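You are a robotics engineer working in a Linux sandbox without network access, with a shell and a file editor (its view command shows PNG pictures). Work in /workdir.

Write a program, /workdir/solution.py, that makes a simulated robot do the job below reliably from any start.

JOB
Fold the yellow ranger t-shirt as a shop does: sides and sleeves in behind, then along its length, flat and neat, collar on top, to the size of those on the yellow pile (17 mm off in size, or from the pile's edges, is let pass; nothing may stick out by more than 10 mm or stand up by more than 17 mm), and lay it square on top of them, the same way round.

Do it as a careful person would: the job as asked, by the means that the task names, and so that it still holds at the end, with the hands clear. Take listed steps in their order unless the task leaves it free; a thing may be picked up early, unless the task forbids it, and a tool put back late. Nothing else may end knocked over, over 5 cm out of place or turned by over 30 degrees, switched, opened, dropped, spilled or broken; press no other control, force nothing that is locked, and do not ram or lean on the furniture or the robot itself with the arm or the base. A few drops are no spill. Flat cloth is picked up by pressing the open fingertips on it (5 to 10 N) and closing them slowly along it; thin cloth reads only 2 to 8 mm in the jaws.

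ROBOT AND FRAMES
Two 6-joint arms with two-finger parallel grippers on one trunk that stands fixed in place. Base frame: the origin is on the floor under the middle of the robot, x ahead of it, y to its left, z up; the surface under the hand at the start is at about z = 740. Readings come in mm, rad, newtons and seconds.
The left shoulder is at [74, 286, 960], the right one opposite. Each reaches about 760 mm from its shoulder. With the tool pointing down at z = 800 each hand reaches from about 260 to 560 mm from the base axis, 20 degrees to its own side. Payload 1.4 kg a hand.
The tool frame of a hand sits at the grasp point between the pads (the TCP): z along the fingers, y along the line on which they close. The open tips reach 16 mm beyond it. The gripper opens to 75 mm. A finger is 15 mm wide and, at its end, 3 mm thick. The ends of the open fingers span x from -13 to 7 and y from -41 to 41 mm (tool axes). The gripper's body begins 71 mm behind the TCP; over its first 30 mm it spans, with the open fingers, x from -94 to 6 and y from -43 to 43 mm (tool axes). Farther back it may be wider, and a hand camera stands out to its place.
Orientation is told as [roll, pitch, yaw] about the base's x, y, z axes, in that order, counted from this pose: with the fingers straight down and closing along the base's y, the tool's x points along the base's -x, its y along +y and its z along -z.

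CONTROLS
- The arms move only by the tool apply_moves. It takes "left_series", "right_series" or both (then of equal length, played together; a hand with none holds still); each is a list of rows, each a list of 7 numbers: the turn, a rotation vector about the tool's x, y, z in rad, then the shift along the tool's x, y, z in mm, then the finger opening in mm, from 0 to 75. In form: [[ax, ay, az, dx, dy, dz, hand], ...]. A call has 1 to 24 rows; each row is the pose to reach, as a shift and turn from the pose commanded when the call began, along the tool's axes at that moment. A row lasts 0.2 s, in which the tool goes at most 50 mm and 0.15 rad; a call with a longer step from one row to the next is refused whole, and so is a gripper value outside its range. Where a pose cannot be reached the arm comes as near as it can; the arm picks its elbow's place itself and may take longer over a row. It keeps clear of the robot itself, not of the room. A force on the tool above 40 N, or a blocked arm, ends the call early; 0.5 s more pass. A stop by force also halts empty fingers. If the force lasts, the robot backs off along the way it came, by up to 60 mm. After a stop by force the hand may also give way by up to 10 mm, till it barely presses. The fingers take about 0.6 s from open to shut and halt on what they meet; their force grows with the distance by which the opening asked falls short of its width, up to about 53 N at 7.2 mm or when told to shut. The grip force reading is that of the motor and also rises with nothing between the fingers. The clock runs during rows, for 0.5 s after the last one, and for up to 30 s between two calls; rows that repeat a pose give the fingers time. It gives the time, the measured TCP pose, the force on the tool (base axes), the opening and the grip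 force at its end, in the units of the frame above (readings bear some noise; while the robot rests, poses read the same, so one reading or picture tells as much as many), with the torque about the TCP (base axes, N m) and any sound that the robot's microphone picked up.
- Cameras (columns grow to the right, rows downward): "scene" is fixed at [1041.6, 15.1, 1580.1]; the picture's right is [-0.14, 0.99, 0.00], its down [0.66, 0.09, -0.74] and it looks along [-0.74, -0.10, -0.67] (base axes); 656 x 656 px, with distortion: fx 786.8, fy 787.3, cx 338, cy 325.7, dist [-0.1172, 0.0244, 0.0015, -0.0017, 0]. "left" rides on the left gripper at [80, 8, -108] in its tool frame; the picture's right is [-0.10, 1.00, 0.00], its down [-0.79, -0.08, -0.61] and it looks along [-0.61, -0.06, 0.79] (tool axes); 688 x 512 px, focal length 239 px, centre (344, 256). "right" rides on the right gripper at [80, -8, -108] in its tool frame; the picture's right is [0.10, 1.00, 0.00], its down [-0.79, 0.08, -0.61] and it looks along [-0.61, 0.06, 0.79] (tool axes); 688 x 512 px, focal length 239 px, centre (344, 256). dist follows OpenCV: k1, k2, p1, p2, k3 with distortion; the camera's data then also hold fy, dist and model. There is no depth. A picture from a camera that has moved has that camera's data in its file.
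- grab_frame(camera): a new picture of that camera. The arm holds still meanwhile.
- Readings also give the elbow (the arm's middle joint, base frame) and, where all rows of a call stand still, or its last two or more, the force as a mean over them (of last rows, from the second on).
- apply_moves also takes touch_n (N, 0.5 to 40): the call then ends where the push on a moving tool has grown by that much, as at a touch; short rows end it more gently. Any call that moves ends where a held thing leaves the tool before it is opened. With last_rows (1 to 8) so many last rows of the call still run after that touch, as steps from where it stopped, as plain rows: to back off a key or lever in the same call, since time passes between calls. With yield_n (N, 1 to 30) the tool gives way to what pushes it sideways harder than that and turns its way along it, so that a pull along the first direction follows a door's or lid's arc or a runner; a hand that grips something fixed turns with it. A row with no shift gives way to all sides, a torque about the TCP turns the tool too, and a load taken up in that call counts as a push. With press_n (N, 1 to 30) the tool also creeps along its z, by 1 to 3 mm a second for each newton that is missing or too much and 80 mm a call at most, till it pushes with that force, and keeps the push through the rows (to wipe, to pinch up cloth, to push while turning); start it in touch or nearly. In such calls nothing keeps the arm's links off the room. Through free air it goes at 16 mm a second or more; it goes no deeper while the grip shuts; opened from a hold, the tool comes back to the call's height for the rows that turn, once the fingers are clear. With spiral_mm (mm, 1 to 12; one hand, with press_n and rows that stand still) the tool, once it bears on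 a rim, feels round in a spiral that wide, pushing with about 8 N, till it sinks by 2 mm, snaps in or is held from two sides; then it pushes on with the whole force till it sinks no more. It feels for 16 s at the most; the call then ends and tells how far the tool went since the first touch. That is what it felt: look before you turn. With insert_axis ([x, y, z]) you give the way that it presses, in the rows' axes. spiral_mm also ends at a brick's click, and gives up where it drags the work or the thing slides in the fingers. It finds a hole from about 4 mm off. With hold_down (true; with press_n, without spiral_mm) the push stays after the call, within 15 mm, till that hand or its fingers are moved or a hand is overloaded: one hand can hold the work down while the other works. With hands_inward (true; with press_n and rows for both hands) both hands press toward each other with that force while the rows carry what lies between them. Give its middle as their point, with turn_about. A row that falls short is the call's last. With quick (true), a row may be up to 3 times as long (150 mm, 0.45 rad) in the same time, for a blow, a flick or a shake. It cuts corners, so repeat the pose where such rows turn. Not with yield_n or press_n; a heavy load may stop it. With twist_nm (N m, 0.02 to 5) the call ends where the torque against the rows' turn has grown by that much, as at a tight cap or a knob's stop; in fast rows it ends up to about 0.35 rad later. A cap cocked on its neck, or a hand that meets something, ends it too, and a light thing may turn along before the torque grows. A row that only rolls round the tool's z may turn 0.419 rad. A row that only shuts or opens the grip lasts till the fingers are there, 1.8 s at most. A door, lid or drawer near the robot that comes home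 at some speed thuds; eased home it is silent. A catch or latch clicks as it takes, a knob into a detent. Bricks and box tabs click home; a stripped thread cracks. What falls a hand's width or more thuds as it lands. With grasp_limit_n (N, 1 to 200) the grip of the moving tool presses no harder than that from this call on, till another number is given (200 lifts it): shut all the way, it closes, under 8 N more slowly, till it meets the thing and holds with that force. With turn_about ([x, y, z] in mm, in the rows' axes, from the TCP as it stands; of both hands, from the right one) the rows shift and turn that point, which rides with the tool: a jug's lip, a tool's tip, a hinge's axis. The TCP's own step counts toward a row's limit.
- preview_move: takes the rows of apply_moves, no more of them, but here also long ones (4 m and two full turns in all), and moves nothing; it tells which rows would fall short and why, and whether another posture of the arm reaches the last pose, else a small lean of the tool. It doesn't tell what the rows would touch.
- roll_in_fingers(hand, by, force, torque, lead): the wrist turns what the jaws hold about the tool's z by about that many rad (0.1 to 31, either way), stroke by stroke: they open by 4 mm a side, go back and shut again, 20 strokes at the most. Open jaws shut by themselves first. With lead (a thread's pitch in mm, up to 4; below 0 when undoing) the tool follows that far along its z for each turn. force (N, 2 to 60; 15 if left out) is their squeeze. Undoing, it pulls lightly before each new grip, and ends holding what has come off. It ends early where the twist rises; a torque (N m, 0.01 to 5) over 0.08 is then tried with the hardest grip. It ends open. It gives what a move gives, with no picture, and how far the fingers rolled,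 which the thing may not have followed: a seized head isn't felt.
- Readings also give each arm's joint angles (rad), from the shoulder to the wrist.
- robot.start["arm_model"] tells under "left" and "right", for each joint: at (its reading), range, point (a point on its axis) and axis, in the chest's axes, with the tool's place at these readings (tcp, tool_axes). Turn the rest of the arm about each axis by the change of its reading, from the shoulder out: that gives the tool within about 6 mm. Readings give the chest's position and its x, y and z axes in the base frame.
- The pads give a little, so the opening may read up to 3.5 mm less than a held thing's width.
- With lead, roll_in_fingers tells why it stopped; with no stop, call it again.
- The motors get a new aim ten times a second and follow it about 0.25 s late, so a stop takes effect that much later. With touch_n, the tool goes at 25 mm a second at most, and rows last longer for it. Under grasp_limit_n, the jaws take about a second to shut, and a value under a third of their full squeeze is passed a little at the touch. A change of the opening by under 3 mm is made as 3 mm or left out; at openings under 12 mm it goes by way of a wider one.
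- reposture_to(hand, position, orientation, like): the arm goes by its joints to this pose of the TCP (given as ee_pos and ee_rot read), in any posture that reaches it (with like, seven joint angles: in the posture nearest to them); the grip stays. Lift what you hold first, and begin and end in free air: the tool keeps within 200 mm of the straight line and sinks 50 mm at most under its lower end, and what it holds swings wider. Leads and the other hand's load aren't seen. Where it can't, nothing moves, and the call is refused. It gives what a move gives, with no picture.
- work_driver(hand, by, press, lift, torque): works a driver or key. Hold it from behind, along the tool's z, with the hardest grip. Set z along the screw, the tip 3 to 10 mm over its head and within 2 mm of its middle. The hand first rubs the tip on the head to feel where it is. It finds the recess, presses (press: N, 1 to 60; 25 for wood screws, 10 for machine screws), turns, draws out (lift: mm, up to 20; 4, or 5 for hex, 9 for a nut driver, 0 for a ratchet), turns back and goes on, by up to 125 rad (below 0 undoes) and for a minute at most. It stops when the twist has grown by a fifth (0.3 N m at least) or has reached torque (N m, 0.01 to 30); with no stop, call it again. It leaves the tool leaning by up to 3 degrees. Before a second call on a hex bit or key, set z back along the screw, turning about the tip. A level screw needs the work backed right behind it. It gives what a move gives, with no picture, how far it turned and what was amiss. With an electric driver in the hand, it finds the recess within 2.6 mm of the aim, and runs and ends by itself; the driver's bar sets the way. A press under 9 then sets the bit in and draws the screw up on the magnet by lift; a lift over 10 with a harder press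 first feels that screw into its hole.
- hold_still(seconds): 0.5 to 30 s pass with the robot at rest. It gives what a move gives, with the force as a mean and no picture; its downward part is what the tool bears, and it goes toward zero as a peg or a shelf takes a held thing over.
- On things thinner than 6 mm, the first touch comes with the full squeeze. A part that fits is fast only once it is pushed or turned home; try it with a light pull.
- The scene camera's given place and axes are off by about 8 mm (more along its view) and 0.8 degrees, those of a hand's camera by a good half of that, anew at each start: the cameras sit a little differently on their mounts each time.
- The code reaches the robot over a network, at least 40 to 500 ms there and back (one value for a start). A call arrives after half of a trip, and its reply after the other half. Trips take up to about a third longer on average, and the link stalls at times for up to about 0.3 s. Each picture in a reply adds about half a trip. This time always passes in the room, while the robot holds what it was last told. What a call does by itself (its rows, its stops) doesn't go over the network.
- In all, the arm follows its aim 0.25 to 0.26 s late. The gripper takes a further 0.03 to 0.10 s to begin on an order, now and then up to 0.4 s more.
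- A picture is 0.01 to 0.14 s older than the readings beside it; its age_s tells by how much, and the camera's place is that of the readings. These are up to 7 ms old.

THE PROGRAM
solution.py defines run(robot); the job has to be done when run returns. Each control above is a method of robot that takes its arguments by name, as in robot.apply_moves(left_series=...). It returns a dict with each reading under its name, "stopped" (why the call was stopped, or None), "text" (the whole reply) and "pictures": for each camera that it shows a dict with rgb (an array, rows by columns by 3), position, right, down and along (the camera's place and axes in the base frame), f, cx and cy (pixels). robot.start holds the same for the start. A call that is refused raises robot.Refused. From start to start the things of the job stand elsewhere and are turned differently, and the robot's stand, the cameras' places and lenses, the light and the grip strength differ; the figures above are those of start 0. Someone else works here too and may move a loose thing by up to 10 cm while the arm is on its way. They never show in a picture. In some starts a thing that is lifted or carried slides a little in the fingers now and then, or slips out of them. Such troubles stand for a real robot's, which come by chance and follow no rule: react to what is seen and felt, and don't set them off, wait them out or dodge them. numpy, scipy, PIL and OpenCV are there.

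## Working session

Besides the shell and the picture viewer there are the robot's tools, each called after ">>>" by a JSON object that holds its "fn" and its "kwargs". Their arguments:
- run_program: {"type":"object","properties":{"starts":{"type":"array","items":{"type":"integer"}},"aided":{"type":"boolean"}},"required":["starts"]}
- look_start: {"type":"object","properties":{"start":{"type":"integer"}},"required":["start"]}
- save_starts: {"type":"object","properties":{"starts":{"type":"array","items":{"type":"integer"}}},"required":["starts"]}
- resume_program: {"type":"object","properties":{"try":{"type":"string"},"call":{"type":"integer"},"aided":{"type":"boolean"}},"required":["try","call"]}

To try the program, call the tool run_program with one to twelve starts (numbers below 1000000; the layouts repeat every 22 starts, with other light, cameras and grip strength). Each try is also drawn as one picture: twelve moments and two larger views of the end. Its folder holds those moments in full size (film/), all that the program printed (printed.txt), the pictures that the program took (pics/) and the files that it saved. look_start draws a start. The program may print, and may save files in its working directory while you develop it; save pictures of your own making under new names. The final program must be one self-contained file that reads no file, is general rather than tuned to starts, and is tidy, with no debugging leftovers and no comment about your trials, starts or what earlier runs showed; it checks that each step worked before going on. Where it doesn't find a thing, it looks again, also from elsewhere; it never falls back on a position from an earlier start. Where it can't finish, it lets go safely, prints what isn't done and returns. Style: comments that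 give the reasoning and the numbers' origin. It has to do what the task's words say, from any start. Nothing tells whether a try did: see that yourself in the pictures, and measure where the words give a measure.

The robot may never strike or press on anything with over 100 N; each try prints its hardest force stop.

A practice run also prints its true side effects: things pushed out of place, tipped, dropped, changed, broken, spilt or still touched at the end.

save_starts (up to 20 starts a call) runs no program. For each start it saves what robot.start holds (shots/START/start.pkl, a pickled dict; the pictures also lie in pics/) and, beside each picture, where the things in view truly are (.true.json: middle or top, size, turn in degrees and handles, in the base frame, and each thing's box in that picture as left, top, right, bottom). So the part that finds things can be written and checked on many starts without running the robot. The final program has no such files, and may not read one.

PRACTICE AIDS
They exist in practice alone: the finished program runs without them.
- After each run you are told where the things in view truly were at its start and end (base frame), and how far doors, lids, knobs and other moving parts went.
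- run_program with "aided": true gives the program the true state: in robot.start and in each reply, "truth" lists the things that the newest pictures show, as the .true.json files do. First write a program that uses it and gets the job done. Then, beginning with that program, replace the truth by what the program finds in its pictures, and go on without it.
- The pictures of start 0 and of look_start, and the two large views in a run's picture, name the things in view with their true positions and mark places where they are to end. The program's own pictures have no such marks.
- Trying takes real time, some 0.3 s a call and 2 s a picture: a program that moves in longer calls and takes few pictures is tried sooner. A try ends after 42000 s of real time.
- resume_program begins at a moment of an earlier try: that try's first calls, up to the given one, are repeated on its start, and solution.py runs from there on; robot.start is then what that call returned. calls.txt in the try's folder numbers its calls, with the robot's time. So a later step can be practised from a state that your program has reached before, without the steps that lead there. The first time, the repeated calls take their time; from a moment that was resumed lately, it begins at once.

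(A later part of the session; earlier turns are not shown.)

```bash
cd /workdir; cat src/a_geom.py src/c_rig.py src/dev.py; cat build.sh res.sh callno.sh
```

```text
import re
from itertools import product

import cv2
import numpy as np
from scipy import ndimage
from scipy.optimize import least_squares
from scipy.spatial import cKDTree
from scipy.spatial.transform import Rotation
from scipy.stats import theilslopes

# Lengths are mm and angles rad, in the base frame. A place on the shirt is
# (a, b): a from the hem toward the collar, b to the left of the middle line.

HANDS = ('left', 'right')
SIDE = {'left': 1, 'right': -1}
UP = np.array([0, 0, 1.0])
TABLE = 743.0       # height of the fingertips on one flat shirt on the table
PILE_TOP = 802.0    # three folded shirts of 21 mm on the table
FOLDED = np.array([229.0, 189.0])   # length and width of a shirt on the pile

# Half the outline of the spread shirt, from the middle of the hem round to the
# back of the neck, measured in the hand cameras' pictures.
HALF_SHIRT = np.array([(0, 0), (0, 166.4), (264, 167), (248, 204), (342, 264), (399, 166),
                       (438, 66), (450, 55), (441, 39), (436, 14), (435, 0)], float)
SHIRT = np.vstack([HALF_SHIRT[1:], (HALF_SHIRT[1:-1] * [1, -1])[::-1]])

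rad = np.radians


class Failed(Exception):
    """A step did not work and cannot be made good."""


# ------------------------------------------------------------------ geometry

def unit(angle):
    return np.array([np.cos(angle), np.sin(angle)])


def perp(u):
    return np.array([-u[1], u[0]])


def bearing(u):
    return np.arctan2(u[1], u[0])


def wrap(angle):
    return (angle + np.pi) % (2 * np.pi) - np.pi


def norm(x):
    return np.linalg.norm(x, axis=-1)


def turn(vector):
    """Rotation matrix of a rotation vector."""
    return cv2.Rodrigues(np.asarray(vector, float))[0]


def turn_vector(matrix):
    return Rotation.from_matrix(matrix).as_rotvec()


class Frame:
    """An origin and a direction in the table's plane."""

    def __init__(self, origin, angle):
        self.origin, self.angle = np.array(origin, float), float(angle)
        self.u = unit(angle)
        self.v = perp(self.u)

    def at(self, a, b):
        return self.origin + a * self.u + b * self.v

    def local(self, points):
        return (points - self.origin) @ np.array([self.u, self.v]).T

    def world(self, points):
        return self.origin + points @ np.array([self.u, self.v])

    def __repr__(self): return '(%.0f,%.0f %.1f)' % (*self.origin, np.degrees(self.angle))  #dev


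# ---------------------------------------------------------------- kinematics
# A "station" of a hand is [x, y, z, yaw, lean x, lean y]: the point between the
# fingertips, the hand's turn about the vertical, and the angle and direction in
# which the fingers point away from straight down. Stations interpolate linearly.
# The link lengths and joint ranges are those of robot.start["arm_model"].

STRAIGHT_DOWN = np.diag([-1.0, 1, -1])
TIPS = np.array([-1.0, 0, 16])          # between the fingertips, in tool axes
WRIST = np.array([-44.1, 0, -166.3])    # where the last two axes meet, in tool axes
# Outer corners of the gripper's body, its rail and its camera, in tool axes.
HAND_CORNERS = np.array([(x, y * side, z) for side in (1, -1) for x, y, z in (
    (-94, 43, -71), (-94, 43, -130), (10, 65, -90), (100, 25, -95))], float)
BASE = {hand: np.array([60.0, 300 * SIDE[hand]]) for hand in HANDS}   # first axes
BEAM_EDGE = np.array([165.0, 845])      # x and z of the trunk's upper front edge
UPPER_ARM, FOREARM, WRIST_LINK, SHOULDER_OUT, SHOULDER_Z = 264.0, 252.2, 74.0, 20.0, 960.0


def pose_of(k):
    R = turn([k[5], -k[4], 0]) @ turn([0, 0, k[3]]) @ STRAIGHT_DOWN
    return k[:3] - R @ TIPS, R


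def station_of(p, R, yaw_near=0.0):
    z = R[:, 2]
    across = max(norm(z[:2]), 1e-9)
    lean = z[:2] / across * np.arctan2(across, -z[2])
    yaw = bearing((turn([lean[1], -lean[0], 0]).T @ R @ STRAIGHT_DOWN)[:, 0])
    return np.r_[p + R @ TIPS, yaw_near + wrap(yaw - yaw_near), lean]


def moved(k, xy=(0, 0), z=0.0):
    return k + np.r_[xy, z, 0, 0, 0]


def posture(hand, p, R):
    """Elbow-up solution: the arm's stretch, its joint angles, their axes and points on these."""
    wrist, z = p + R @ WRIST, R[:, 2]
    azimuth = bearing(wrist[:2] - BASE[hand])
    out, across = np.r_[unit(azimuth), 0], np.r_[perp(unit(azimuth)), 0]
    link = z - (z @ across) * across
    link /= norm(link)
    shoulder = np.r_[BASE[hand], SHOULDER_Z] + SHOULDER_OUT * out
    pitch_point = wrist - WRIST_LINK * link
    span = pitch_point - shoulder
    stretch = norm(span)
    at_shoulder = np.arccos(np.clip((UPPER_ARM**2 + stretch**2 - FOREARM**2) / (2 * UPPER_ARM * stretch), -1, 1))
    at_elbow = np.arccos(np.clip((UPPER_ARM**2 + FOREARM**2 - stretch**2) / (2 * UPPER_ARM * FOREARM), -1, 1))
    q2 = np.arctan2(span @ out, span[2]) - at_shoulder
    q3 = np.pi - at_elbow + 0.24        # the forearm is cranked by 0.24 rad
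    q4 = np.arctan2(link @ out, link[2]) % (2 * np.pi) - q2 - q3
    swing = np.cross(across, link)
    q6 = np.arctan2(np.cross(swing, R[:, 0]) @ z, swing @ R[:, 0])
    elbow = shoulder + UPPER_ARM * (np.sin(q2) * out + np.cos(q2) * UP)
    return (stretch, np.array([azimuth, q2, q3, q4, np.arcsin(z @ across), q6]),
            np.array([UP, across, across, across, swing, z]),
            np.array([shoulder - SHOULDER_OUT * out, shoulder, elbow, pitch_point, wrist, wrist]))


def displaced(p, R, axes, points, error):
    """The tool's pose when the joints stand off their readings by small offsets.

    The readings are trimmed so that a hand that points straight down in front of its
    shoulder is where it reads: a fixed shift cancels the wrist's offsets there."""
    spin = axes * error[:6, None]
    trim = error[13:16] - error[3:6] @ TRIMMED[3:]
    return p + np.cross(spin, p - points).sum(0) + trim, turn(spin.sum(0)) @ R


def tool_travel(p, R):
    """How the tool of the left arm moves with each joint, in mm a rad."""
    axes, points = posture('left', p, R)[2:]
    return np.cross(axes, p - points)


TRIMMED = tool_travel(np.array([400.0, 300, 780]), STRAIGHT_DOWN)


# -------------------------------------------------------------------- motion

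class Hand:
    """One arm: its latest readings, its errors, and the station it was last sent to."""

    def __init__(self, name, start):
        self.name, self.side, self.error = name, SIDE[name], NO_ERROR
        self.read(start)
        p, R = self.reading
        place, axes = camera_pose(start['pictures'][name])
        self.mount = (R.T @ (place - p), R.T @ axes)
        self.key, self.opening = station_of(p, R), 75.0

    def read(self, reply):
        self.reading = (np.array(reply[self.name + '_ee_pos'], float),
                        Rotation.from_euler('xyz', reply[self.name + '_ee_rot']).as_matrix() @ STRAIGHT_DOWN)
        self.gap = reply[self.name + '_finger_gap']

    def true_pose(self, p, R):
        return displaced(p, R, *posture(self.name, p, R)[2:], self.error)

    def command(self, k):
        """The pose to ask for, so that the hand truly gets to the station."""
        p, R = pose_of(k)
        return displaced(p, R, *posture(self.name, p, R)[2:], -self.error)

    def recalibrate(self, error):
        asked = self.command(self.key)
        self.error = error
        self.key = station_of(*self.true_pose(*asked), self.key[3])

    def where(self):
        return station_of(*self.true_pose(*self.reading), self.key[3])

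    def joints(self, k):
        """The joint readings at a station, as the robot counts them."""
        q = posture(self.name, *self.command(k))[1]
        return [-self.side * q[0], q[1], 0.0, q[2], q[3], np.pi / 2 + self.side * q[4], -self.side * q[5]]

    def slack(self, k):
        """How far a station is inside the arm's limits, about in rad; negative if outside."""
        stretch, q, _, _ = posture(self.name, *self.command(k))
        return min((502 - stretch) / 200, q[1] + 1.4, 2.95 - q[2], 1.48 - abs(q[3]), 1.98 - abs(q[5]))

    def clearance(self, k):
        """How far the camera and the wrist stay from the beam that carries the arms, on slack's scale."""
        p, R = self.command(k)
        return min(norm(np.maximum((p + R @ point)[[0, 2]] - BEAM_EDGE, 0)) - radius
                   for point, radius in ((self.mount[0], 32), (WRIST, 58))) / 200

    def first_in_reach(self, stations):
        tried = []
        for k in stations:
            tried.append((self.slack(k), k))
            if tried[-1][0] >= 0:
                break
        return max(tried, key=lambda t: t[0])[1]

    def outward(self, xy):
        return unit(bearing(xy - BASE[self.name]))

    def station(self, xy, z, yaw, lean=(0, 0), level=False):
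        """The station with the least extra outward lean that brings it into reach.

        With level, the hand leans only about its closing line, so that both tips
        stay at one height, as a pinch needs."""
        out = self.outward(np.array(xy))
        if level:
            out = unit(yaw) * np.sign(unit(yaw) @ out)
        return self.first_in_reach(np.r_[xy, z, yaw, lean + extra * out]
                                   for extra in np.arange(0, 0.8 if level else 1.1, 0.04))


class Rig:
    """Both arms, moved from station to station."""

    def __init__(self, robot):
        self.robot = robot
        self.left, self.right = self.hands = [Hand(name, robot.start) for name in HANDS]
        self.reply = robot.start  #dev

    def other(self, hand):
        return self.left if hand is self.right else self.right

    def take_in(self, reply):
        for hand in self.hands:
            hand.read(reply)
        self.reply = reply  #dev
        return reply

    def jump(self, hand, k):
        """Go by the joints through free air, or straight if the robot finds no such way."""
        if hand.slack(k) < -0.1:
            D.say('UNREACHABLE', hand.name, k.round(2), hand.slack(k))  #dev
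            raise Failed('the %s hand cannot reach its place' % hand.name)
        p, R = hand.command(k)
        try:
            # The hand's errors hold only for the posture that they were measured in.
            self.take_in(self.robot.reposture_to(
                hand=hand.name, position=p.tolist(), like=[float(q) for q in hand.joints(k)],
                orientation=Rotation.from_matrix(R @ STRAIGHT_DOWN).as_euler('xyz').tolist()))
            hand.key = k.copy()
            D.note(self, [hand])  #dev
            if norm(np.array(self.reply[hand.name + '_joint angles']) - hand.joints(k)) > 0.3: D.say('POSTURE', self.reply[hand.name + '_joint angles'], np.round(hand.joints(k), 2))  #dev
        except self.robot.Refused as e:
            D.say('REFUSED jump', hand.name, k.round(2), hand.slack(k), e)  #dev
            self.go({hand: [k]})

    def bring(self, stations):
        """Bring both hands to their stations after a look, the looking hand first, as it is in the other's way."""
        for hand in self.right, self.left:
            self.jump(hand, stations[hand])

    def play(self, rows, **options):
        """Run rows of (station, opening) for each hand; False if the robot stopped them."""
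        count = len(next(iter(rows.values())))
        for first in range(0, count, 24):
            series = {}
            for hand, path in rows.items():
                p0, R0 = hand.command(hand.key)
                poses = [(*hand.command(k), opening) for k, opening in path[first:first + 24]]
                series[hand.name + '_series'] = [
                    [*turn_vector(R0.T @ R).tolist(), *(R0.T @ (p - p0)).tolist(), float(opening)]
                    for p, R, opening in poses]
                if min(hand.slack(k) for k, _ in path[first:first + 24:2]) < -0.04: D.bad(hand, path)  #dev
            reply = self.take_in(self.robot.apply_moves(**series, **options))
            row = re.search(r'row (\d+)', reply['stopped'] or '')
            last = min(count, first + (int(row.group(1)) if row else 24)) - 1
            for hand, path in rows.items():
                hand.key, hand.opening = path[last][0].copy(), path[last][1]
            D.note(self, rows)  #dev
            for hand in rows:
                short = hand.name + ' hand out of reach' in reply['text']
                if reply['stopped'] or (short and norm((hand.where() - hand.key)[:3]) > 15):
                    hand.key = hand.where()
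            if reply['stopped']:
                # Cloth that settles in the jaws is also reported as lost, so the
                # move goes on, and the caller checks the grip afterwards.
                if 'left the tool' not in reply['stopped'] or options:
                    return False
                return self.go({hand: [k for k, _ in path[last:]] for hand, path in rows.items()},
                               opening={hand: path[-1][1] for hand, path in rows.items()})
        return True

    def go(self, ways, speed=150, opening=None, dwell=0, **options):
        """Move through each hand's list of stations, all hands in step."""
        ways = {hand: np.array([hand.key, *way]) for hand, way in ways.items()}
        need = 1e-3
        for way in ways.values():
            poses = [pose_of(k) for k in way]
            # A row lasts 0.2 s and may go 50 mm and 0.15 rad; a margin is kept.
            need = np.maximum(need, [max(norm(q - p) / min(0.2 * speed, 40), norm(turn_vector(R.T @ S)) / 0.12)
                                     for (p, R), (q, S) in zip(poses, poses[1:])])
        marks = np.r_[0, np.cumsum(need)]
        times = np.r_[np.linspace(0, marks[-1], int(np.ceil(marks[-1])) + 1)[1:], [marks[-1]] * dwell]
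        rows = {}
        for hand, way in ways.items():
            width = hand.opening if opening is None else opening[hand] if isinstance(opening, dict) else opening
            rows[hand] = [(np.array([np.interp(t, marks, x) for x in way.T]), width) for t in times]
        return self.play(rows, **options)

    def park(self, hand):
        """High up and to its own side, out of the other hand's way and view."""
        k = hand.station((300, 430 * hand.side), 1010, rad(-30 * hand.side))
        if norm((hand.key - k)[:3]) > 40:
            self.jump(hand, k)

    def view(self, hand):
        reply = self.robot.grab_frame(camera=hand.name)
        D.keep(self, hand, reply)  #dev
        return View(hand, reply['pictures'][hand.name])

    def look(self, hand, xy, yaw, distance=440, z=TABLE, alone=True):
        """A picture of a place from as nearly straight above as the arm reaches."""
        if alone:
            self.park(self.other(hand))
        # The middle of the part of the picture that the fingers leave free.
        sight = np.array([-np.sin(rad(11)), 0, np.cos(rad(11))])

        def aimed(tilt):
            k = np.r_[0, 0, 0, yaw, tilt * hand.outward(xy) - rad(11) * unit(yaw)]
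            p, R = pose_of(k)
            k[:3] = np.r_[xy, z] - distance * R @ sight - R @ hand.mount[0] - p
            return k

        self.jump(hand, hand.first_in_reach(map(aimed, sorted(np.arange(-0.4, 1.0, 0.04), key=abs))))
        if hand.opening < 75:
            self.play({hand: [(hand.key, 75.0)] * 2})
        return self.view(hand)

    def pinch(self, grips, opening, anchor=np.zeros(2), press=7):
        """Press the open tips on the cloth at the stations, from above, and gather the cloth between them.

        The finger on the side of anchor stays where it is while the other comes to it.
        Two hands pinch together only as mirror images, as they share the push's axis."""
        self.go({hand: [moved(k, z=30), moved(k, z=12)] for hand, k in grips.items()}, opening=opening)
        # Most of what the joints' friction leaves over is taken out on the last stretch.
        low = {}
        for hand, k in grips.items():
            miss = np.clip((hand.key - hand.where())[:3], -10, 10)
            low[hand] = moved(k, 0.8 * miss[:2], 3 + 0.5 * miss[2])
        self.go({hand: [k] for hand, k in low.items()})
        # A leaning hand skids along its lean as the soft joints give, so it pushes against that.
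        axes = {hand: np.r_[-0.7 * k[4:], -1] for hand, k in low.items()}
        axis = np.mean([hand.command(k)[1].T @ axes[hand] for hand, k in low.items()], 0)
        push = dict(press_n=press, insert_axis=(axis / norm(axis)).tolist())
        self.play({hand: [(k, opening)] * 3 for hand, k in low.items()}, **push)
        # Steps of 7 mm close slowly; under 12 mm the gripper can only be shut outright.
        # The tiny shuffle keeps the tool moving, so that the push is kept up.
        widths = [*np.linspace(opening, 13, round((opening - 13) / 7) + 1)[1:], 0, 0]
        pressed = self.play({hand: [(moved(k, anchor * (opening - width) / 2 + 0.7 * (i % 2 == 0) * unit(k[3])), width)
                                    for i, width in enumerate(widths)] for hand, k in low.items()}, **push)
        if not pressed or max(hand.gap for hand in grips) > 12:
            self.play({hand: [(hand.key, 0)] * 2 for hand in grips})
        # The push has sunk the commanded pose by some 30 mm, the arm being soft.
        self.go({hand: [moved(hand.key, -36 * axis[:2], 36) if pressed else moved(hand.key, z=8)]
                 for hand, axis in axes.items()})
        for hand, axis in axes.items():
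            if pressed:
                hand.key[:3] += (hand.key[2] - hand.where()[2] - 4) * axis
            D.say('PINCH', hand.name, 'op', opening, 'gap', hand.gap)  #dev

    def touch_down(self, stations, load, opening, depth=22):
        """Sink past the expected touch, then ease back to load mm beyond it; gives that height."""
        self.go({hand: [moved(k, z=10)] for hand, k in stations.items()}, opening=opening)
        self.go({hand: [moved(k, z=-depth)] for hand, k in stations.items()}, speed=45)
        heights = {hand: hand.where()[2] - load for hand in stations}
        self.go({hand: [moved(k, z=heights[hand] - k[2])] for hand, k in stations.items()})
        return heights

    def skim(self, hand, start, end):
        """Slide a leaning fingertip forward just over the table, on which it would dig in.

        The joints' friction lets the hand wander by 5 mm, so its height is put right step by step."""
        share, rise = 0, 6
        for _ in range(14):
            k = start + share * (end - start)
            free = self.go({hand: [moved(k, z=rise)]}, speed=60, **(dict(touch_n=12) if share else {}))
            miss = k[2] - hand.where()[2]
            if not free:
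                start, end, rise = moved(start, z=0.5), moved(end, z=0.5), max(rise + 2, 6)
                self.go({hand: [moved(hand.key, z=8)]})
            elif share == 1:
                return
            elif share or miss < 1:
                share, rise = min(1, share + 0.2), rise + 0.8 * min(miss, 2) - 2 * (share == 0)
            else:
                rise += 2
        raise Failed('the finger did not get under the shirt')

    def release(self, hands, away, sweep, opening=28):
        """Let pinched cloth go so that its standing ridge falls over toward away.

        The finger on that side opens while the other stays; then that one strokes the ridge over."""
        rows = {}
        for hand in hands:
            side = pose_of(hand.key)[1][:, 1]
            side = side * np.sign(side[:2] @ away)
            side[2] = max(side[2], 0)
            rows[hand] = [(moved(hand.key, side[:2] * width / 2, side[2] * width / 2), width)
                          for width in (opening / 2, opening)]
        self.play(rows)
        self.go({hand: [hand.station(hand.key[:2] + away * sweep * share, hand.key[2] + rise, hand.key[3], hand.key[4:])
                        for share, rise in ((0.5, 5), (1, 10), (1, 40), (0.5, 80))] for hand in hands}, speed=130)


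import os, pickle, time, sys, traceback
class Dev:
    def __init__(s):
        s.log=open('log.txt','w'); s.t0=time.time(); s.pics=[]; s.t=0; s.truth=None; s.pile=None
        m=re.search(r'start(\d+)',os.getcwd()); s.start=int(m.group(1)) if m else -1
    def say(s,*a): print('%5.1f w%4d'%(s.t,time.time()-s.t0),*a,file=s.log,flush=True)
    def who(s):
        n=[]; f=sys._getframe(2)
        while f and len(n)<2:
            if f.f_code.co_name not in('play','go','view','note','keep','<listcomp>','look'): n.append(f.f_code.co_name)
            f=f.f_back
        return '/'.join(n[::-1])
    def note(s,rig,hs):
        r=rig.reply; s.t=r['t']; f=lambda a:','.join('%d'%x for x in np.round(a))
        s.say(s.who(),'|',' | '.join('%s %s e %s F %s g %.1f'%(h.name[0],f(h.where()[:3]),f((h.where()-h.key)[:3]),f(r[h.name+'_wrist_force']),h.gap) for h in hs),(r['stopped'] or '')[:70],[l[:110] for l in r['text'].split('\n') if 'short' in l or 'sound' in l] or '')
    def keep(s,rig,hand,r,name=None,cam=None):
        cam=cam or hand.name; p=dict(r['pictures'][cam]); name=name or s.who().split('/')[-1]
        p['raw']={k:v for k,v in p.items() if k!='rgb'}; p['error']=hand.error.copy(); p['mount']=hand.mount; p['truth']=r.get('truth'); p['key']=hand.key.copy()
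        if cam!='scene':
            v=View.__new__(View); v.hand=hand; v.focal=p['f']; c,A=camera_pose(p); R=A@hand.mount[1].T; v.tool=(c-R@hand.mount[0],R); v.joints=posture(hand.name,*v.tool)[2:]
            c,A,f=v.camera(); p.update(position=c,right=A[:,0],down=A[:,1],along=A[:,2],f=f)
        s.pics.append((name,cam,p)); pickle.dump(s.pics,open('pics.pkl','wb'))
        for t in r.get('truth') or []:
            if 'ranger' in t['name']: s.truth=t
            if 'folded' in t['name'] and t['centre'][2]>785: s.pile=t
    def shot(s,rig,name,*cams):
        for c in cams: s.keep(rig,rig.left if c=='left' else rig.right,rig.robot.grab_frame(camera=c),name,c)
        s.tell(name)
    def name(s,name):
        s.pics[-1]=(name,)+s.pics[-1][1:]; pickle.dump(s.pics,open('pics.pkl','wb')); s.tell(name)
    def tell(s,name):
        t=s.truth; f=lambda a:str(np.array(a).astype(int).tolist()).replace(' ','')
        if t: s.say('TRUE',name,'top',t['top_z'],'c',f(t['centre']),'own',f(t['own_corners']),'neck',f(t['neck']),'hd',s.heading(t),'cor',f(np.array(t['corners'])[:,:2]),'pile',s.pile and (f(s.pile['centre']),s.pile['yaw']+90))
    def heading(s,t):
        c=np.array(t['corners'])[:,:2]; e=np.roll(c,-1,0)-c; return round(np.degrees(np.angle(((e[:,0]+1j*e[:,1])**4).sum())/4),1)
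    def bad(s,hand,path):
        k=min((k for k,_ in path),key=hand.slack); st,q,_,_=posture(hand.name,*hand.command(k)); v=[(502-st)/200,q[1]+1.4,2.95-q[2],1.48-abs(q[3]),1.98-abs(q[5])]
        s.say('PATH slack',hand.name[0],round(min(v),2),'s2346'[int(np.argmin(v))],k[:3].round(),np.degrees(k[3:]).round())
    def pick(s,*a): return a[s.V%len(a)]
    def save(s,job,step):
        F=lambda f:(type(f).__name__,dict(f.__dict__)); d={k:(('F',)+F(v) if isinstance(v,Frame) else ('H',v.name) if isinstance(v,Hand) else ('V',v)) for k,v in job.__dict__.items() if k not in('rig','views','first_views')}
        pickle.dump((d,[dict(h.__dict__) for h in job.rig.hands],s.t),open('state_%s.pkl'%step,'wb')); s.say('STATE',step)
    def resume(s,robot):
        t0=robot.start['t']
        if t0<5: return None,0
        import glob
        f=[f for f in sorted(glob.glob('/workdir/runs/*_start%d/state_*.pkl'%s.start)) if abs(pickle.load(open(f,'rb'))[2]-t0)<0.06][0]; s.say('RESUMED',f); s.t=t0
        d,hs,t=pickle.load(open(f,'rb')); job=Job.__new__(Job); rig=job.rig=Rig.__new__(Rig); rig.robot=robot; rig.reply=robot.start; rig.hands=[]
        for x in hs: h=Hand.__new__(Hand); h.__dict__=x; rig.hands.append(h)
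        rig.left,rig.right=rig.hands; job.views=job.first_views=[]; s.V=int(re.search(r'(\d+)_start',os.getcwd()).group(1))-BASE_RUN
        for k,v in d.items():
            if v[0]=='F': C=globals()[v[1]]; x=C.__new__(C); x.__dict__=v[2]
            else: x=getattr(rig,v[1]) if v[0]=='H' else v[1]
            setattr(job,k,x)
        return job,STEPS.index(f.split('state_')[1][:-4])
    def var(s,name,default):
        v=VARS.get(name); v=default if v is None else v[s.V%len(v)]
        if name not in('STOP','Y'): s.say('VAR',name,v)
        return v
VARS={}; BASE_RUN=0; STEPS=['turn_over','fold_second_side','swing_round','fold_in_half','lay_on_pile','square_up']
D=Dev()
# build.sh main.py : development build
cd /workdir; cat src/a_geom.py src/b_vision.py src/c_rig.py src/dev.py "$@" > solution.py
# res.sh 'python VARS dict': build for resuming; variants count from the next run number
cd /workdir; bash build.sh src/d_job.py; echo "VARS=$1; BASE_RUN=$(( 10#$(ls runs | sort | tail -1 | cut -c1-3) + 1 ))" >> solution.py; tail -1 solution.py
cd /workdir; for r in "$@"; do echo -n "$r: "; grep STATE runs/$r/log.txt | while read t a b c d; do n=$(awk -v t=$t '$2+0<=t+0.05{n=$1} END{print n}' runs/$r/calls.txt); echo -n "${d:-$c}=$n "; done; echo; done
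```

```bash
cd /workdir; cat src/b_vision.py; cat dev/sum.sh dev/lg.sh dev/tr.sh; cat dev/e.py dev/crop.py
```

```text
# -------------------------------------------------------------------- vision

def colour_masks(rgb):
    """The smoothed picture, and where it shows cloth and bare table.

    Yellow cloth and its green print lack blue, which tells them from the grey
    table in any light; orange wood lacks green as well."""
    image = cv2.GaussianBlur(rgb.astype(np.float32), (0, 0), 0.8) + 2
    r, g, b = np.moveaxis(image, 2, 0)
    cloth = (b < 0.62 * g) & (g > 0.66 * r) & (g > 30)
    cloth = cv2.morphologyEx(cloth.astype(np.uint8), cv2.MORPH_OPEN, np.ones((3, 3), np.uint8)) > 0
    bare = (b > 0.7 * g) & (g > 0.75 * np.median(g[cloth] if cloth.any() else g))
    return image, cloth, bare


def cloth_edges(image, cloth):
    """Sub-pixel points where cloth borders on bare table, and their outward normals."""
    contours, _ = cv2.findContours(cloth.astype(np.uint8), cv2.RETR_EXTERNAL, cv2.CHAIN_APPROX_NONE)
    steps = np.arange(-4, 4.1, 0.5)
    points, normals = [np.zeros((0, 2))], [np.zeros((0, 2))]
    for contour in contours:
        if cv2.contourArea(contour) < 300:
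            continue
        line = ndimage.gaussian_filter1d(contour[:, 0].astype(float), 2, axis=0, mode='wrap')
        along = np.roll(line, -2, 0) - np.roll(line, 2, 0)
        out = along[:, ::-1] * [-1, 1] / (norm(along)[:, None] + 1e-9)
        probe = line[:, None] + steps[:, None] * out[:, None]
        g, b = (ndimage.map_coordinates(image[..., c], [probe[..., 1], probe[..., 0]], order=1, mode='nearest')
                for c in (1, 2))
        yellow = g - b
        inner, outer = yellow[:, :3].mean(1), yellow[:, -3:].mean(1)
        # Outside must lie table, not the picture's border or a dark finger.
        good = (((probe > 1) & (probe < np.array(cloth.shape[::-1]) - 2)).all((1, 2))
                & (g[:, -1] > 0.62 * g[:, 0]) & (b[:, -1] > 0.66 * g[:, -1]) & (inner - outer > 12))
        share = np.clip((yellow - outer[:, None]) / (inner - outer + 1e-6)[:, None], 0, 1)
        points.append((line + (share.sum(1) * 0.5 - 3.8)[:, None] * out)[good])
        normals.append(out[good])
    return np.vstack(points), np.vstack(normals)


class View:
    """One picture of a hand camera, with what is needed to lay it onto a level plane."""

    def __init__(self, hand, picture):
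        self.hand = hand
        self.focal, self.centre = picture['f'], np.array([picture['cx'], picture['cy']])
        place, axes = camera_pose(picture)
        R = axes @ hand.mount[1].T
        self.tool = (place - R @ hand.mount[0], R)
        self.joints = posture(hand.name, *self.tool)[2:]
        self.image, self.cloth, self.bare = colour_masks(picture['rgb'])
        self.edge, self.outward = cloth_edges(self.image, self.cloth)

    def camera(self, error=None):
        """Place, axes and focal length of the camera, put right by the hand's errors."""
        e = self.hand.error if error is None else error
        p, R = displaced(*self.tool, *self.joints, e)
        return (p + R @ (self.hand.mount[0] + e[6:9]), R @ self.hand.mount[1] @ turn(e[9:12]),
                self.focal * (1 + e[12]))

    def on_plane(self, pixels, z, error=None):
        place, axes, focal = self.camera(error)
        rays = np.c_[(pixels - self.centre) / focal, np.ones(len(pixels))] @ axes.T
        return place[:2] + rays[:, :2] * ((z - place[2]) / np.minimum(rays[:, 2], -1e-3))[:, None]

    def pixels(self, xy, z):
        place, axes, focal = self.camera()
        q = (np.concatenate([xy, np.full_like(xy[..., :1], z)], -1) - place) @ axes
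        return q[..., :2] / np.maximum(q[..., 2:], 1) * focal + self.centre

    def sample(self, layer, xy, z):
        at = self.pixels(xy, z).astype(np.float32)
        return cv2.remap(layer.astype(np.float32), at[..., 0], at[..., 1], cv2.INTER_LINEAR)

    def outline(self, z):
        """The cloth's edge on the plane z: points, outward normals and a pixel's size in mm."""
        points = self.on_plane(self.edge, z)
        along = self.on_plane(self.edge + self.outward[:, ::-1] * [-1, 1], z) - points
        out = self.on_plane(self.edge + self.outward, z) - points
        normals = along[:, ::-1] * [-1, 1] / (norm(along)[:, None] + 1e-9)
        size = (normals * out).sum(1)
        return points, normals * np.sign(size)[:, None], np.abs(size)

    def edge_beyond(self, xy, outward, z, reach=30):
        """How far the cloth's edge lies from a point in the direction outward, or None."""
        points, normals, _ = self.outline(z)
        ahead, aside = Frame(xy, bearing(outward)).local(points).T
        near = (abs(ahead) < reach) & (abs(aside) < 7) & (normals @ outward > 0.3)
        return float(np.median(ahead[near])) if near.sum() >= 4 else None

    def print_middle(self, xy, z):
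        """The middle of the green print within a folded shirt's reach of a point, or None."""
        grid = xy + 2.0 * np.stack(np.mgrid[-70:71, -70:71], -1)
        green = self.sample(self.cloth & (self.image[..., 1] > 1.1 * self.image[..., 0]), grid, z) > 0.5
        return grid[green].mean(0) if green.sum() > 150 else None

    def fingertips(self):
        """Pixels of the two wide-open fingertips, or None."""
        light = self.image[..., :2].max(2)
        tips = []
        for x, y in np.round(self.tip_pixels(NO_ERROR)).astype(int):
            patch = light[y - 22:y + 40, x - 25:x + 26]
            dark, bright = np.percentile(patch, [8, 70])
            labels, count = ndimage.label(patch < dark + 0.35 * (bright - dark))
            if bright < 1.4 * dark or not labels[-1].any():
                return None
            rows, columns = np.nonzero(labels == np.bincount(labels[-1][labels[-1] > 0]).argmax())
            if rows.min() == 0:
                return None
            tips.append([x - 25 + columns[rows <= rows.min() + 2].mean(), y - 22 + rows.min()])
        return np.array(tips)

    def tip_pixels(self, error):
        q = (OPEN_TIPS - self.hand.mount[0] - error[6:9]) @ (self.hand.mount[1] @ turn(error[9:12]))
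        return q[:, :2] / q[:, 2:] * self.focal * (1 + error[12]) + self.centre


# The corners of the open fingertips that stand highest in the picture, in tool axes.
OPEN_TIPS = np.array([[3.0, -39.3, 16], [3.0, 39.3, 16]])

# Spread of a hand's errors: six joint offsets, the camera's shift and turn on its
# mount, its focal length, and a shift of the whole arm. They follow the stated
# tolerances: degrees in the wrist, millimetres and half a degree for the camera.
ERROR_SPREAD = np.r_[rad([0.8, 0.4, 0.5, 2.7, 1.5, 2.4]), 3, 3, 6, rad([0.3] * 3), 0.01, 2, 4, 2]
NO_ERROR = np.zeros(len(ERROR_SPREAD))


def camera_pose(picture):
    u, _, vt = np.linalg.svd(np.array([picture['right'], picture['down'], picture['along']]).T)
    return np.array(picture['position'], float), u @ vt


class Template:
    """An outline, clockwise seen from above, as dense points with outward normals."""

    def __init__(self, corners):
        points, normals = [], []
        for a, b in zip(corners, np.roll(corners, -1, 0)):
            count = max(1, int(norm(b - a)))
            points.append(a + ((np.arange(count) + 0.5) / count)[:, None] * (b - a))
            normals.append(np.tile(perp(b - a) / norm(b - a), (count, 1)))
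        self.corners, self.points, self.normals = corners, np.vstack(points), np.vstack(normals)
        # Normals count in the match, so that an edge is not taken for the one that faces it.
        self.tree = cKDTree(np.c_[self.points, 15 * self.normals])

    def match(self, frame, points, normals):
        """For edge points: the distance to the outline, and its nearest points and normals."""
        distance, index = self.tree.query(np.c_[frame.local(points), 15 * frame.local(normals + frame.origin)])
        return distance, self.points[index], self.normals[index]

    def fit(self, frame, points, normals, reach=(60, 40, 25, 15, 12, 12)):
        """Pull the frame onto the edge points; also gives the share of the outline that is seen there."""
        for limit in reach:
            distance, near, facing = self.match(frame, points, normals)
            use = distance < limit
            if use.sum() < 30:
                return frame, 0.0
            q, n = frame.local(points[use]), facing[use]
            gap = ((q - near[use]) * n).sum(1)
            weight = 1 / np.sqrt(1 + (4 * gap / limit)**2)
            lever = (q[:, 0] * n[:, 1] - q[:, 1] * n[:, 0]) / 200
            A = np.c_[n, lever] * weight[:, None]
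            da, db, swing = np.linalg.solve(A.T @ A + 0.3 * np.eye(3), A.T @ (gap * weight))
            frame = Frame(frame.at(da, db), frame.angle + swing / 200)
        return frame, float(np.mean(cKDTree(frame.local(points)).query(self.points)[0] < 8))

    def agreement(self, frame, points, normals):
        """The share of the edge points near the outline that lie right on it."""
        distance = self.match(frame, points, normals)[0]
        return float(np.sum(distance < 10) / max(np.sum(distance < 40), 30))

    def search(self, views, z, ignore=()):
        """The frame in which the outline best covers cloth and is ringed by table; and a score, 1 at best."""
        cell, corner, size = 8.0, np.array([-200.0, -1100]), 93
        grid = corner + cell * np.stack(np.mgrid[:170, :250], -1)
        evidence = np.zeros(grid.shape[:2], np.float32)
        for view in views:
            evidence += view.sample(view.cloth.astype(int) - view.bare, grid, z)
        evidence = np.clip(evidence, -1, 1)
        for polygon in ignore:
            cv2.fillPoly(evidence, [np.round((polygon - corner) / cell)[:, ::-1].astype(np.int32)], 0)
        middle, best = self.points.mean(0), (-1, None)
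        for angle in rad(np.arange(-180, 180, 6)):
            inside = np.zeros((size, size), np.float32)
            polygon = Frame((size // 2, size // 2), angle).world((self.corners - middle) / cell)
            cv2.fillPoly(inside, [np.round(polygon[:, ::-1]).astype(np.int32)], 1)
            kernel = 2 * inside - cv2.dilate(inside, np.ones((9, 9), np.uint8))
            score = cv2.filter2D(evidence, -1, kernel, borderType=cv2.BORDER_CONSTANT) / np.abs(kernel).sum()
            i = np.unravel_index(score.argmax(), score.shape)
            if score[i] > best[0]:
                best = (score[i], Frame(Frame(grid[i], angle).at(*-middle), angle))
        return best[1], float(best[0])


def calibrate(views, shirt):
    """Fit the shirt's frame and both hands' errors to all pictures of the spread shirt.

    The readings are off by degrees, which is centimetres on the table. The shirt is
    a flat target of known outline, and the fingertips show how each camera is mounted."""
    hands = list({view.hand.name: view.hand for view in views}.values())
    tips = [view.fingertips() for view in views]
    for limit in (70, 35, 18, 12):
        matches = []
        for view in views:
            points, normals, size = (x[::3] for x in view.outline(TABLE))
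            distance, near, facing = SPREAD.match(shirt, points, normals)
            use = (distance < limit) & (size < 8)
            matches.append((view.edge[::3][use], near[use], facing[use], size[use]))

        def unpack(x):
            return Frame(x[:2], x[2] / 200), {h.name: e * ERROR_SPREAD for h, e in zip(hands, x[3:].reshape(len(hands), -1))}

        def residuals(x):
            frame, errors = unpack(x)
            parts = []
            for view, tip, (pixels, near, facing, size) in zip(views, tips, matches):
                error = errors[view.hand.name]
                gap = ((frame.local(view.on_plane(pixels, TABLE, error)) - near) * facing).sum(1) / (size + 0.7)
                # Neighbouring edge points share their errors, hence the small weight.
                parts.append(0.4 * gap / (1 + (8 * gap / limit)**2)**0.25)
                if tip is not None:
                    parts.append(np.tanh((view.tip_pixels(error) - tip).ravel() / 15) * 7)
            return np.concatenate(parts + [x[3:]])

        x = np.r_[shirt.origin, shirt.angle * 200, np.concatenate([h.error / ERROR_SPREAD for h in hands])]
        shirt, errors = unpack(least_squares(residuals, x, max_nfev=6).x)
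        for hand in hands:
            hand.recalibrate(errors[hand.name])
    return shirt


class Oblong(Frame):
    """A roughly oblong outline. The frame sits in the middle of its rear edge."""

    def __init__(self, points, normals, angle):
        # Four times the normals' direction is the same on all four sides.
        angle += np.angle(np.exp(4j * (np.arctan2(normals[:, 1], normals[:, 0]) - angle)).sum()) / 4
        for _ in range(3):
            frame = Frame((0, 0), angle)
            q, n = frame.local(points), frame.local(normals)
            sides = [q[n @ facing > 0.8] for facing in ((-1, 0), (1, 0), (0, 1), (0, -1))]
            if min(map(len, sides)) < 15:
                raise Failed('the cloth does not show four edges')
            slopes = [theilslopes(*side[::max(1, len(side) // 60)].T[::-1])[0] for side in sides[2:]]
            angle += np.mean(slopes)
        rear, front, left, right = (np.median(side[:, i // 2]) for i, side in enumerate(sides))
        super().__init__(frame.at(rear, (left + right) / 2), frame.angle)
        self.length, self.width = front - rear, left - right
        self.points, self.normals = self.local(points), n
        self.middle = self.at(self.length / 2, 0)

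    def side_at(self, a, side):
        """Where the left (side 1) or the right (side -1) edge runs at a."""
        near = (abs(self.points[:, 0] - a) < 30) & (side * self.normals[:, 1] > 0.7)
        return np.median(self.points[near, 1]) if near.sum() > 4 else side * self.width / 2

    def __repr__(self): return Frame.__repr__(self) + ' %.0f x %.0f' % (self.length, self.width)  #dev


SPREAD = Template(SHIRT)
ON_PILE = Template(np.array([(-1, 1), (1, 1), (1, -1), (-1, -1)]) * FOLDED / 2)


b=$1; shift; for d in /workdir/runs/${b}_start*; do s=${d##*start}; echo -n "$s L$((s%22)): "; grep -h "after S\|packet (\|OPT\|PINCH\|WAY\|TRUE H \|TRUE end \|placed (\|stopped\|Failed:\|Error" $d/log.txt | sed -E 's/^ *[0-9.]+ w *[0-9]+ //; s/PINCH (.).* op [0-9]+ gap /\1/; s/ c \[.* hd/ hd/; s/ cor .*, / p/; s/after S.*first/S/; s/TRUE //; s/\[\[.*\]\] //; s/packet \(.* (.*)\)/pk \1/; s/placed \([^)]*\)/pl/; s/ room.*//; s/.*(stopped.{30}).*/\1/' | tr '\n' ';' | cut -c1-420; echo; done
# lg.sh run pattern n : compact log lines from the pattern on
grep -A$3 -m1 "$2" /workdir/runs/$1/log.txt | sed -E 's/^ *([0-9.]+) w *[0-9]+ /\1 /; s/run\/[a-z_]*//; s/[a-z_]*\/([a-z_]*) \|/\1/; s/ \((right|left) hand\): the force.*//; s/ cor .*//' | cut -c1-${4:-170}
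grep -h "TRUE\|PROBE\|placed\|WAY\|packet\|PINCH\|Error\|Failed\|stopped\|VAR\|drawn\|edge" /workdir/runs/$1/log.txt | sed -E 's/^ *[0-9.]+ w *[0-9]+ //; s/ cor .* pile/ pile/; s/TRUE //; s/\[\[[0-9]+, .*\]\] //' | cut -c1-200
import sys,glob,re; sys.path.insert(0,'/workdir/dev')
from fr import *
# e.py cols res name batch[:start] ... : last view of that name in the frame of the pile's true final pose
cols,res,name=int(sys.argv[1]),float(sys.argv[2]),sys.argv[3]; ims=[]; R=[]
for a in sys.argv[4:]: R+=[a.split(':')] if ':' in a else [(a,d.split('start')[1]) for d in sorted(glob.glob(f'/workdir/runs/{a}_start*'))]
for b,s in R:
    P=pics(b,s); T=open(f'/workdir/runs/{b}_start{s}/log.txt').read()
    for nm in name.split(','):
        try: p=get(P,nm)
        except IndexError: continue
        if nm=='H': x,y,t=map(float,re.findall(r'packet \((-?\d+),(-?\d+) (\S+)\)',T)[-1]); th=np.radians(t); o=np.array([x,y])+110*np.array([np.cos(th),np.sin(th)]); z=755
        else: x,y,t=map(float,re.findall(r"pile \('\[(-?\d+),(-?\d+),\d+\]', (\S+)\)",T)[-1]); o,th,z=(x,y),np.radians(t),816
        im=inframe(p,o,th,z,(-145,145),(-125,125),res,1000)
        cv2.rectangle(im,(int((125-94.5)/res),int((145-114.5)/res)),(int((125+94.5)/res),int((145+114.5)/res)),(255,0,0),1)
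        cv2.putText(im,f'{b} {s} {nm}',(3,12),0,0.45,(0,0,255),1); ims.append(im)
save(ims,cols)
import sys,pickle,numpy as np,cv2,glob
# crop.py batch cols x0 x1 y0 y1 scale start:name[:cam] ...
b,cols=sys.argv[1],int(sys.argv[2]); x0,x1,y0,y1=map(int,sys.argv[3:7]); sc=float(sys.argv[7]); ims=[]
for a in sys.argv[8:]:
    s,n,*c=a.split(':'); P=pickle.load(open(f'/workdir/runs/{b}_start{s}/pics.pkl','rb'))
    for name,cam,p in P:
        if name.startswith(n) and (not c or cam==c[0]):
            im=cv2.resize(p['rgb'][y0:y1,x0:x1,::-1],None,fx=sc,fy=sc,interpolation=cv2.INTER_CUBIC if sc>1 else cv2.INTER_AREA).copy()
            cv2.putText(im,f'{s} {name} {cam[0]}',(3,14),0,0.5,(0,0,255),1); ims.append(im)
H=max(i.shape[0] for i in ims); W=max(i.shape[1] for i in ims); rows=-(-len(ims)//cols); M=np.zeros((rows*H,cols*W,3),np.uint8)
for i,im in enumerate(ims): M[i//cols*H:i//cols*H+im.shape[0],i%cols*W:i%cols*W+im.shape[1]]=im
cv2.imwrite('/workdir/dev/m.png',M)
```

```bash
cd /workdir; grep -n -A60 'STATE fold_in_half' runs/024_start3583/log.txt | cut -c1-220 | head -50
```

```text
79:106.1 w1026 STATE fold_in_half
80-107.6 w1027 park/jump | l 296,428,1008 e -4,-2,-2 F 5,1,4 g 13.2  
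81-109.0 w1028 cloth_seen/jump | r 347,4,1025 e 0,0,-9 F 0,-3,-4 g 12.9  
82-110.4 w1029 measure_strip/cloth_seen | r 347,4,1025 e 0,0,-8 F 0,0,-1 g 74.9  
83-110.4 w1031 strip (674,27 -184.4) 430 x 189 [(93, -88), (94, -96), (97, -92)]
84-110.4 w1031 TRUE R top 769.0 c [443,42,747] own [[658,49,754],[666,0,754],[337,109,745],[346,16,763]] neck [243,46,742] hd -4.0 cor [[663,-64],[672,109],[261,142],[249,-39]] pile ('[500,-491,792]', -32.0)
85-110.4 w1031 VAR H (28, 22, 170, 50, 120, 18, 25, 20, 5, 12, 4)
86-112.3 w1033 bring/jump | r 244,-34,801 e 1,1,-2 F 3,3,-2 g 74.9  
87-113.8 w1034 bring/jump | l 261,152,799 e 4,2,-4 F 2,-1,0 g 13.2  
88-113.8 w1035 edge left -6.56341617463539
89-113.8 w1036 edge right -9.830159213879378
90-115.1 w1040 pinch_up/pinch | l 273,127,755 e 7,-2,-1 F -1,1,5 g 40.3 | r 260,-14,761 e 2,2,5 F 0,-1,3 g 39.9  
91-115.9 w1051 pinch_up/pinch | l 265,130,746 e 6,-1,-2 F 1,0,3 g 40.3 | r 259,-14,749 e 4,3,5 F 2,-1,3 g 39.9  
92-117.1 w1071 pinch_up/pinch | l 267,131,739 e 7,0,-9 F -1,0,8 g 40.3 | r 260,-15,747 e 4,2,3 F 0,-2,13 g 39.9  
93-118.9 w1107 pinch_up/pinch | l 284,126,738 e 5,-3,-10 F -4,0,7 g 0.0 | r 283,-9,748 e 7,10,3 F -5,-2,8 g 4.0  
94-119.9 w1124 pinch_up/pinch | l 282,121,763 e 2,6,-20 F 1,1,-5 g 0.0 | r 278,-16,760 e -1,-11,-20 F 1,-1,-5 g 3.6  
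95-119.9 w1124 PINCH left op 40 gap 0.0
96-119.9 w1124 PINCH right op 40 gap 3.6
97-121.0 w1140 fold_in_half/pinch_up | l 282,121,763 e 2,0,-4 F 0,1,-2 g 39.9  
98-122.0 w1154 pinch_up/pinch | l 273,125,758 e 7,-4,2 F 2,2,3 g 42.9  
99-122.8 w1164 pinch_up/pinch | l 268,128,748 e 8,-5,2 F 0,0,3 g 42.9  
100-124.0 w1180 pinch_up/pinch | l 267,131,739 e 7,-1,-7 F -1,0,5 g 42.9  
101-125.8 w1207 pinch_up/pinch | l 255,136,736 e -26,5,-10 F -9,3,12 g 0.0  
102-126.8 w1220 pinch_up/pinch | l 282,119,769 e 0,3,-13 F 2,-1,-4 g 0.0  
103-126.8 w1220 PINCH left op 43 gap 0.0
104-128.0 w1238 fold_in_half/pinch_up | l 282,119,769 e 0,-1,-4 F 1,1,-2 g 39.9  
105-129.0 w1252 pinch_up/pinch | l 274,124,759 e 8,-5,3 F 0,0,4 g 45.9  
106-129.8 w1262 pinch_up/pinch | l 266,128,748 e 7,-5,2 F 1,0,2 g 45.9  
107-131.0 w1279 pinch_up/pinch | l 267,132,739 e 8,-2,-6 F 1,1,9 g 45.9  
108-133.0 w1307 pinch_up/pinch | l 253,136,736 e -29,5,-10 F -8,4,15 g 0.0  
109-134.0 w1320 pinch_up/pinch | l 284,118,768 e 1,2,-14 F 1,1,-3 g 0.0  
110-134.0 w1320 PINCH left op 46 gap 0.0
111-135.4 w1339 fold_in_half/pinch_up | l 284,119,767 e 1,-1,-4 F 0,0,-3 g 39.9  
112-136.4 w1355 pinch_up/pinch | l 274,124,759 e 9,-6,3 F 1,2,4 g 48.8  
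113-137.2 w1375 pinch_up/pinch | l 266,129,748 e 7,-5,2 F 1,0,2 g 48.8  
114-138.4 w1400 pinch_up/pinch | l 266,131,739 e 8,-3,-7 F -2,2,10 g 48.8  
115-140.4 w1435 pinch_up/pinch | l 256,135,736 e -27,3,-10 F -8,3,12 g 0.0  
116-141.4 w1452 pinch_up/pinch | l 285,120,766 e 1,3,-16 F 1,2,-5 g 0.0  
117-141.4 w1452 PINCH left op 49 gap 0.0
118-142.8 w1471 fold_in_half/pinch_up | l 285,119,767 e 2,-2,-3 F -1,0,-2 g 39.9  
119-142.8 w1471 Traceback (most recent call last):
120-  File "solution.py", line 1137, in run
121-    getattr(job, step)()
122-    ~~~~~~~~~~~~~~~~~~^^
123-  File "solution.py", line 987, in fold_in_half
124-    self.pinch_up({hand: station(hand, a + opening / 2, TABLE + 1, level=True, tilt=-dip) for hand, a in held.items()},
125-    ~~~~~~~~~~~~~^^^^^^^^^^^^^^^^^^^^^^^^^^^^^^^^^^^^^^^^^^^^^^^^^^^^^^^^^^^^^^^^^^^^^^^^^^^^^^^^^^^^^^^^^^^^^^^^^^^^^^
126-                  opening, -strip.u, least=1.5)
127-                  ^^^^^^^^^^^^^^^^^^^^^^^^^^^^^
128-  File "solution.py", line 853, in pinch_up
```

```bash
cd /workdir; python dev/crop.py 024 3 0 688 0 512 0.75 3583:R 3583:fold_in_half 3606:R 3606:fold_in_half; grep -A16 'STATE fold_in_half' runs/024_start3606/log.txt | cut -c1-200 | tail -12; for d in runs/024_start*; do echo -n "$d "; grep -A22 'STATE fold_in_half' $d/log.txt | grep 'PINCH\|VAR H' | sed -E 's/^ *[0-9.]+ w *[0-9]+ //' | tr '\n' ';' | cut -c1-150; echo; done
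```

```text
140.0 w1144 TRUE R top 774.0 c [455,-42,747] own [[682,9,751],[683,-84,757],[355,3,757],[344,-103,751]] neck [256,-52,742] hd 5.1 cor [[264,-127],[685,-125],[673,72],[240,2]] pile ('[494,-552,792]', -
140.0 w1144 VAR H (28, 22, 170, 50, 140, 16, 35, 20, 0, 12, 8)
142.8 w1145 bring/jump | r 264,-138,800 e 1,-2,-3 F 4,2,0 g 74.9  
144.6 w1148 bring/jump | l 263,32,808 e 5,-2,5 F 1,0,2 g 12.9  
144.6 w1149 edge left -7.723201046509351
144.6 w1150 edge right 5.4190588990933515
147.0 w1156 pinch_up/pinch | l 267,19,756 e -2,5,0 F -3,4,3 g 39.9 | r 264,-115,757 e 4,1,1 F 1,-2,4 g 39.9  
148.0 w1169 pinch_up/pinch | l 268,16,747 e -2,5,0 F -2,2,2 g 39.9 | r 260,-116,748 e 4,1,1 F 0,-1,4 g 39.9  
149.5 w1187 pinch_up/pinch | l 272,12,744 e 2,2,-3 F 0,2,4 g 39.9 | r 261,-117,740 e 5,0,-6 F 0,1,5 g 39.9  
151.7 w1221 pinch_up/pinch | l 292,6,743 e 2,-5,-4 F -4,1,8 g 0.8 | r 279,-113,738 e 3,3,-8 F -3,-2,12 g 2.3  
153.0 w1239 pinch_up/pinch | l 284,8,758 e -6,12,-25 F 0,0,-2 g 0.8 | r 273,-111,762 e -3,-9,-20 F 1,-1,-6 g 2.3  
153.0 w1239 PINCH left op 40 gap 0.8
runs/024_start3583 VAR H (28, 22, 170, 50, 120, 18, 25, 20, 5, 12, 4);PINCH left op 40 gap 0.0;PINCH right op 40 gap 3.6;

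runs/024_start3606 VAR H (28, 22, 170, 50, 140, 16, 35, 20, 0, 12, 8);PINCH left op 40 gap 0.8;PINCH right op 40 gap 2.3;

runs/024_start3608 VAR H (28, 22, 190, 50, 150, 18, 35, 25, 8, 12, 6);PINCH left op 40 gap 3.1;PINCH right op 40 gap 2.9;

runs/024_start3639 VAR H (28, 22, 170, 50, 120, 18, 25, 20, 5, 12, 4);PINCH left op 40 gap 2.2;PINCH right op 40 gap 2.6;

runs/024_start3653 VAR H (28, 22, 170, 50, 140, 16, 35, 20, 0, 12, 8);PINCH left op 40 gap 3.1;PINCH right op 40 gap 3.8;

runs/024_start3689 VAR H (28, 22, 190, 50, 150, 18, 35, 25, 8, 12, 6);PINCH left op 40 gap 3.1;PINCH right op 40 gap 3.1;

runs/024_start3701 VAR H (28, 22, 170, 50, 120, 18, 25, 20, 5, 12, 4);PINCH left op 40 gap 3.0;PINCH right op 40 gap 3.4;

runs/024_start3735 VAR H (28, 22, 170, 50, 140, 16, 35, 20, 0, 12, 8);PINCH left op 40 gap 0.7;PINCH right op 40 gap 2.4;

runs/024_start3743 VAR H (28, 22, 190, 50, 150, 18, 35, 25, 8, 12, 6);PINCH left op 40 gap 2.1;PINCH right op 40 gap 2.8;

runs/024_start3773 VAR H (28, 22, 170, 50, 120, 18, 25, 20, 5, 12, 4);PINCH left op 40 gap 3.4;PINCH right op 40 gap 3.4;

runs/024_start3802 VAR H (28, 22, 170, 50, 140, 16, 35, 20, 0, 12, 8);PINCH left op 40 gap 1.7;PINCH right op 40 gap 2.4;

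runs/024_start3814 VAR H (28, 22, 190, 50, 150, 18, 35, 25, 8, 12, 6);PINCH left op 40 gap 3.0;PINCH right op 40 gap 3.2;
```

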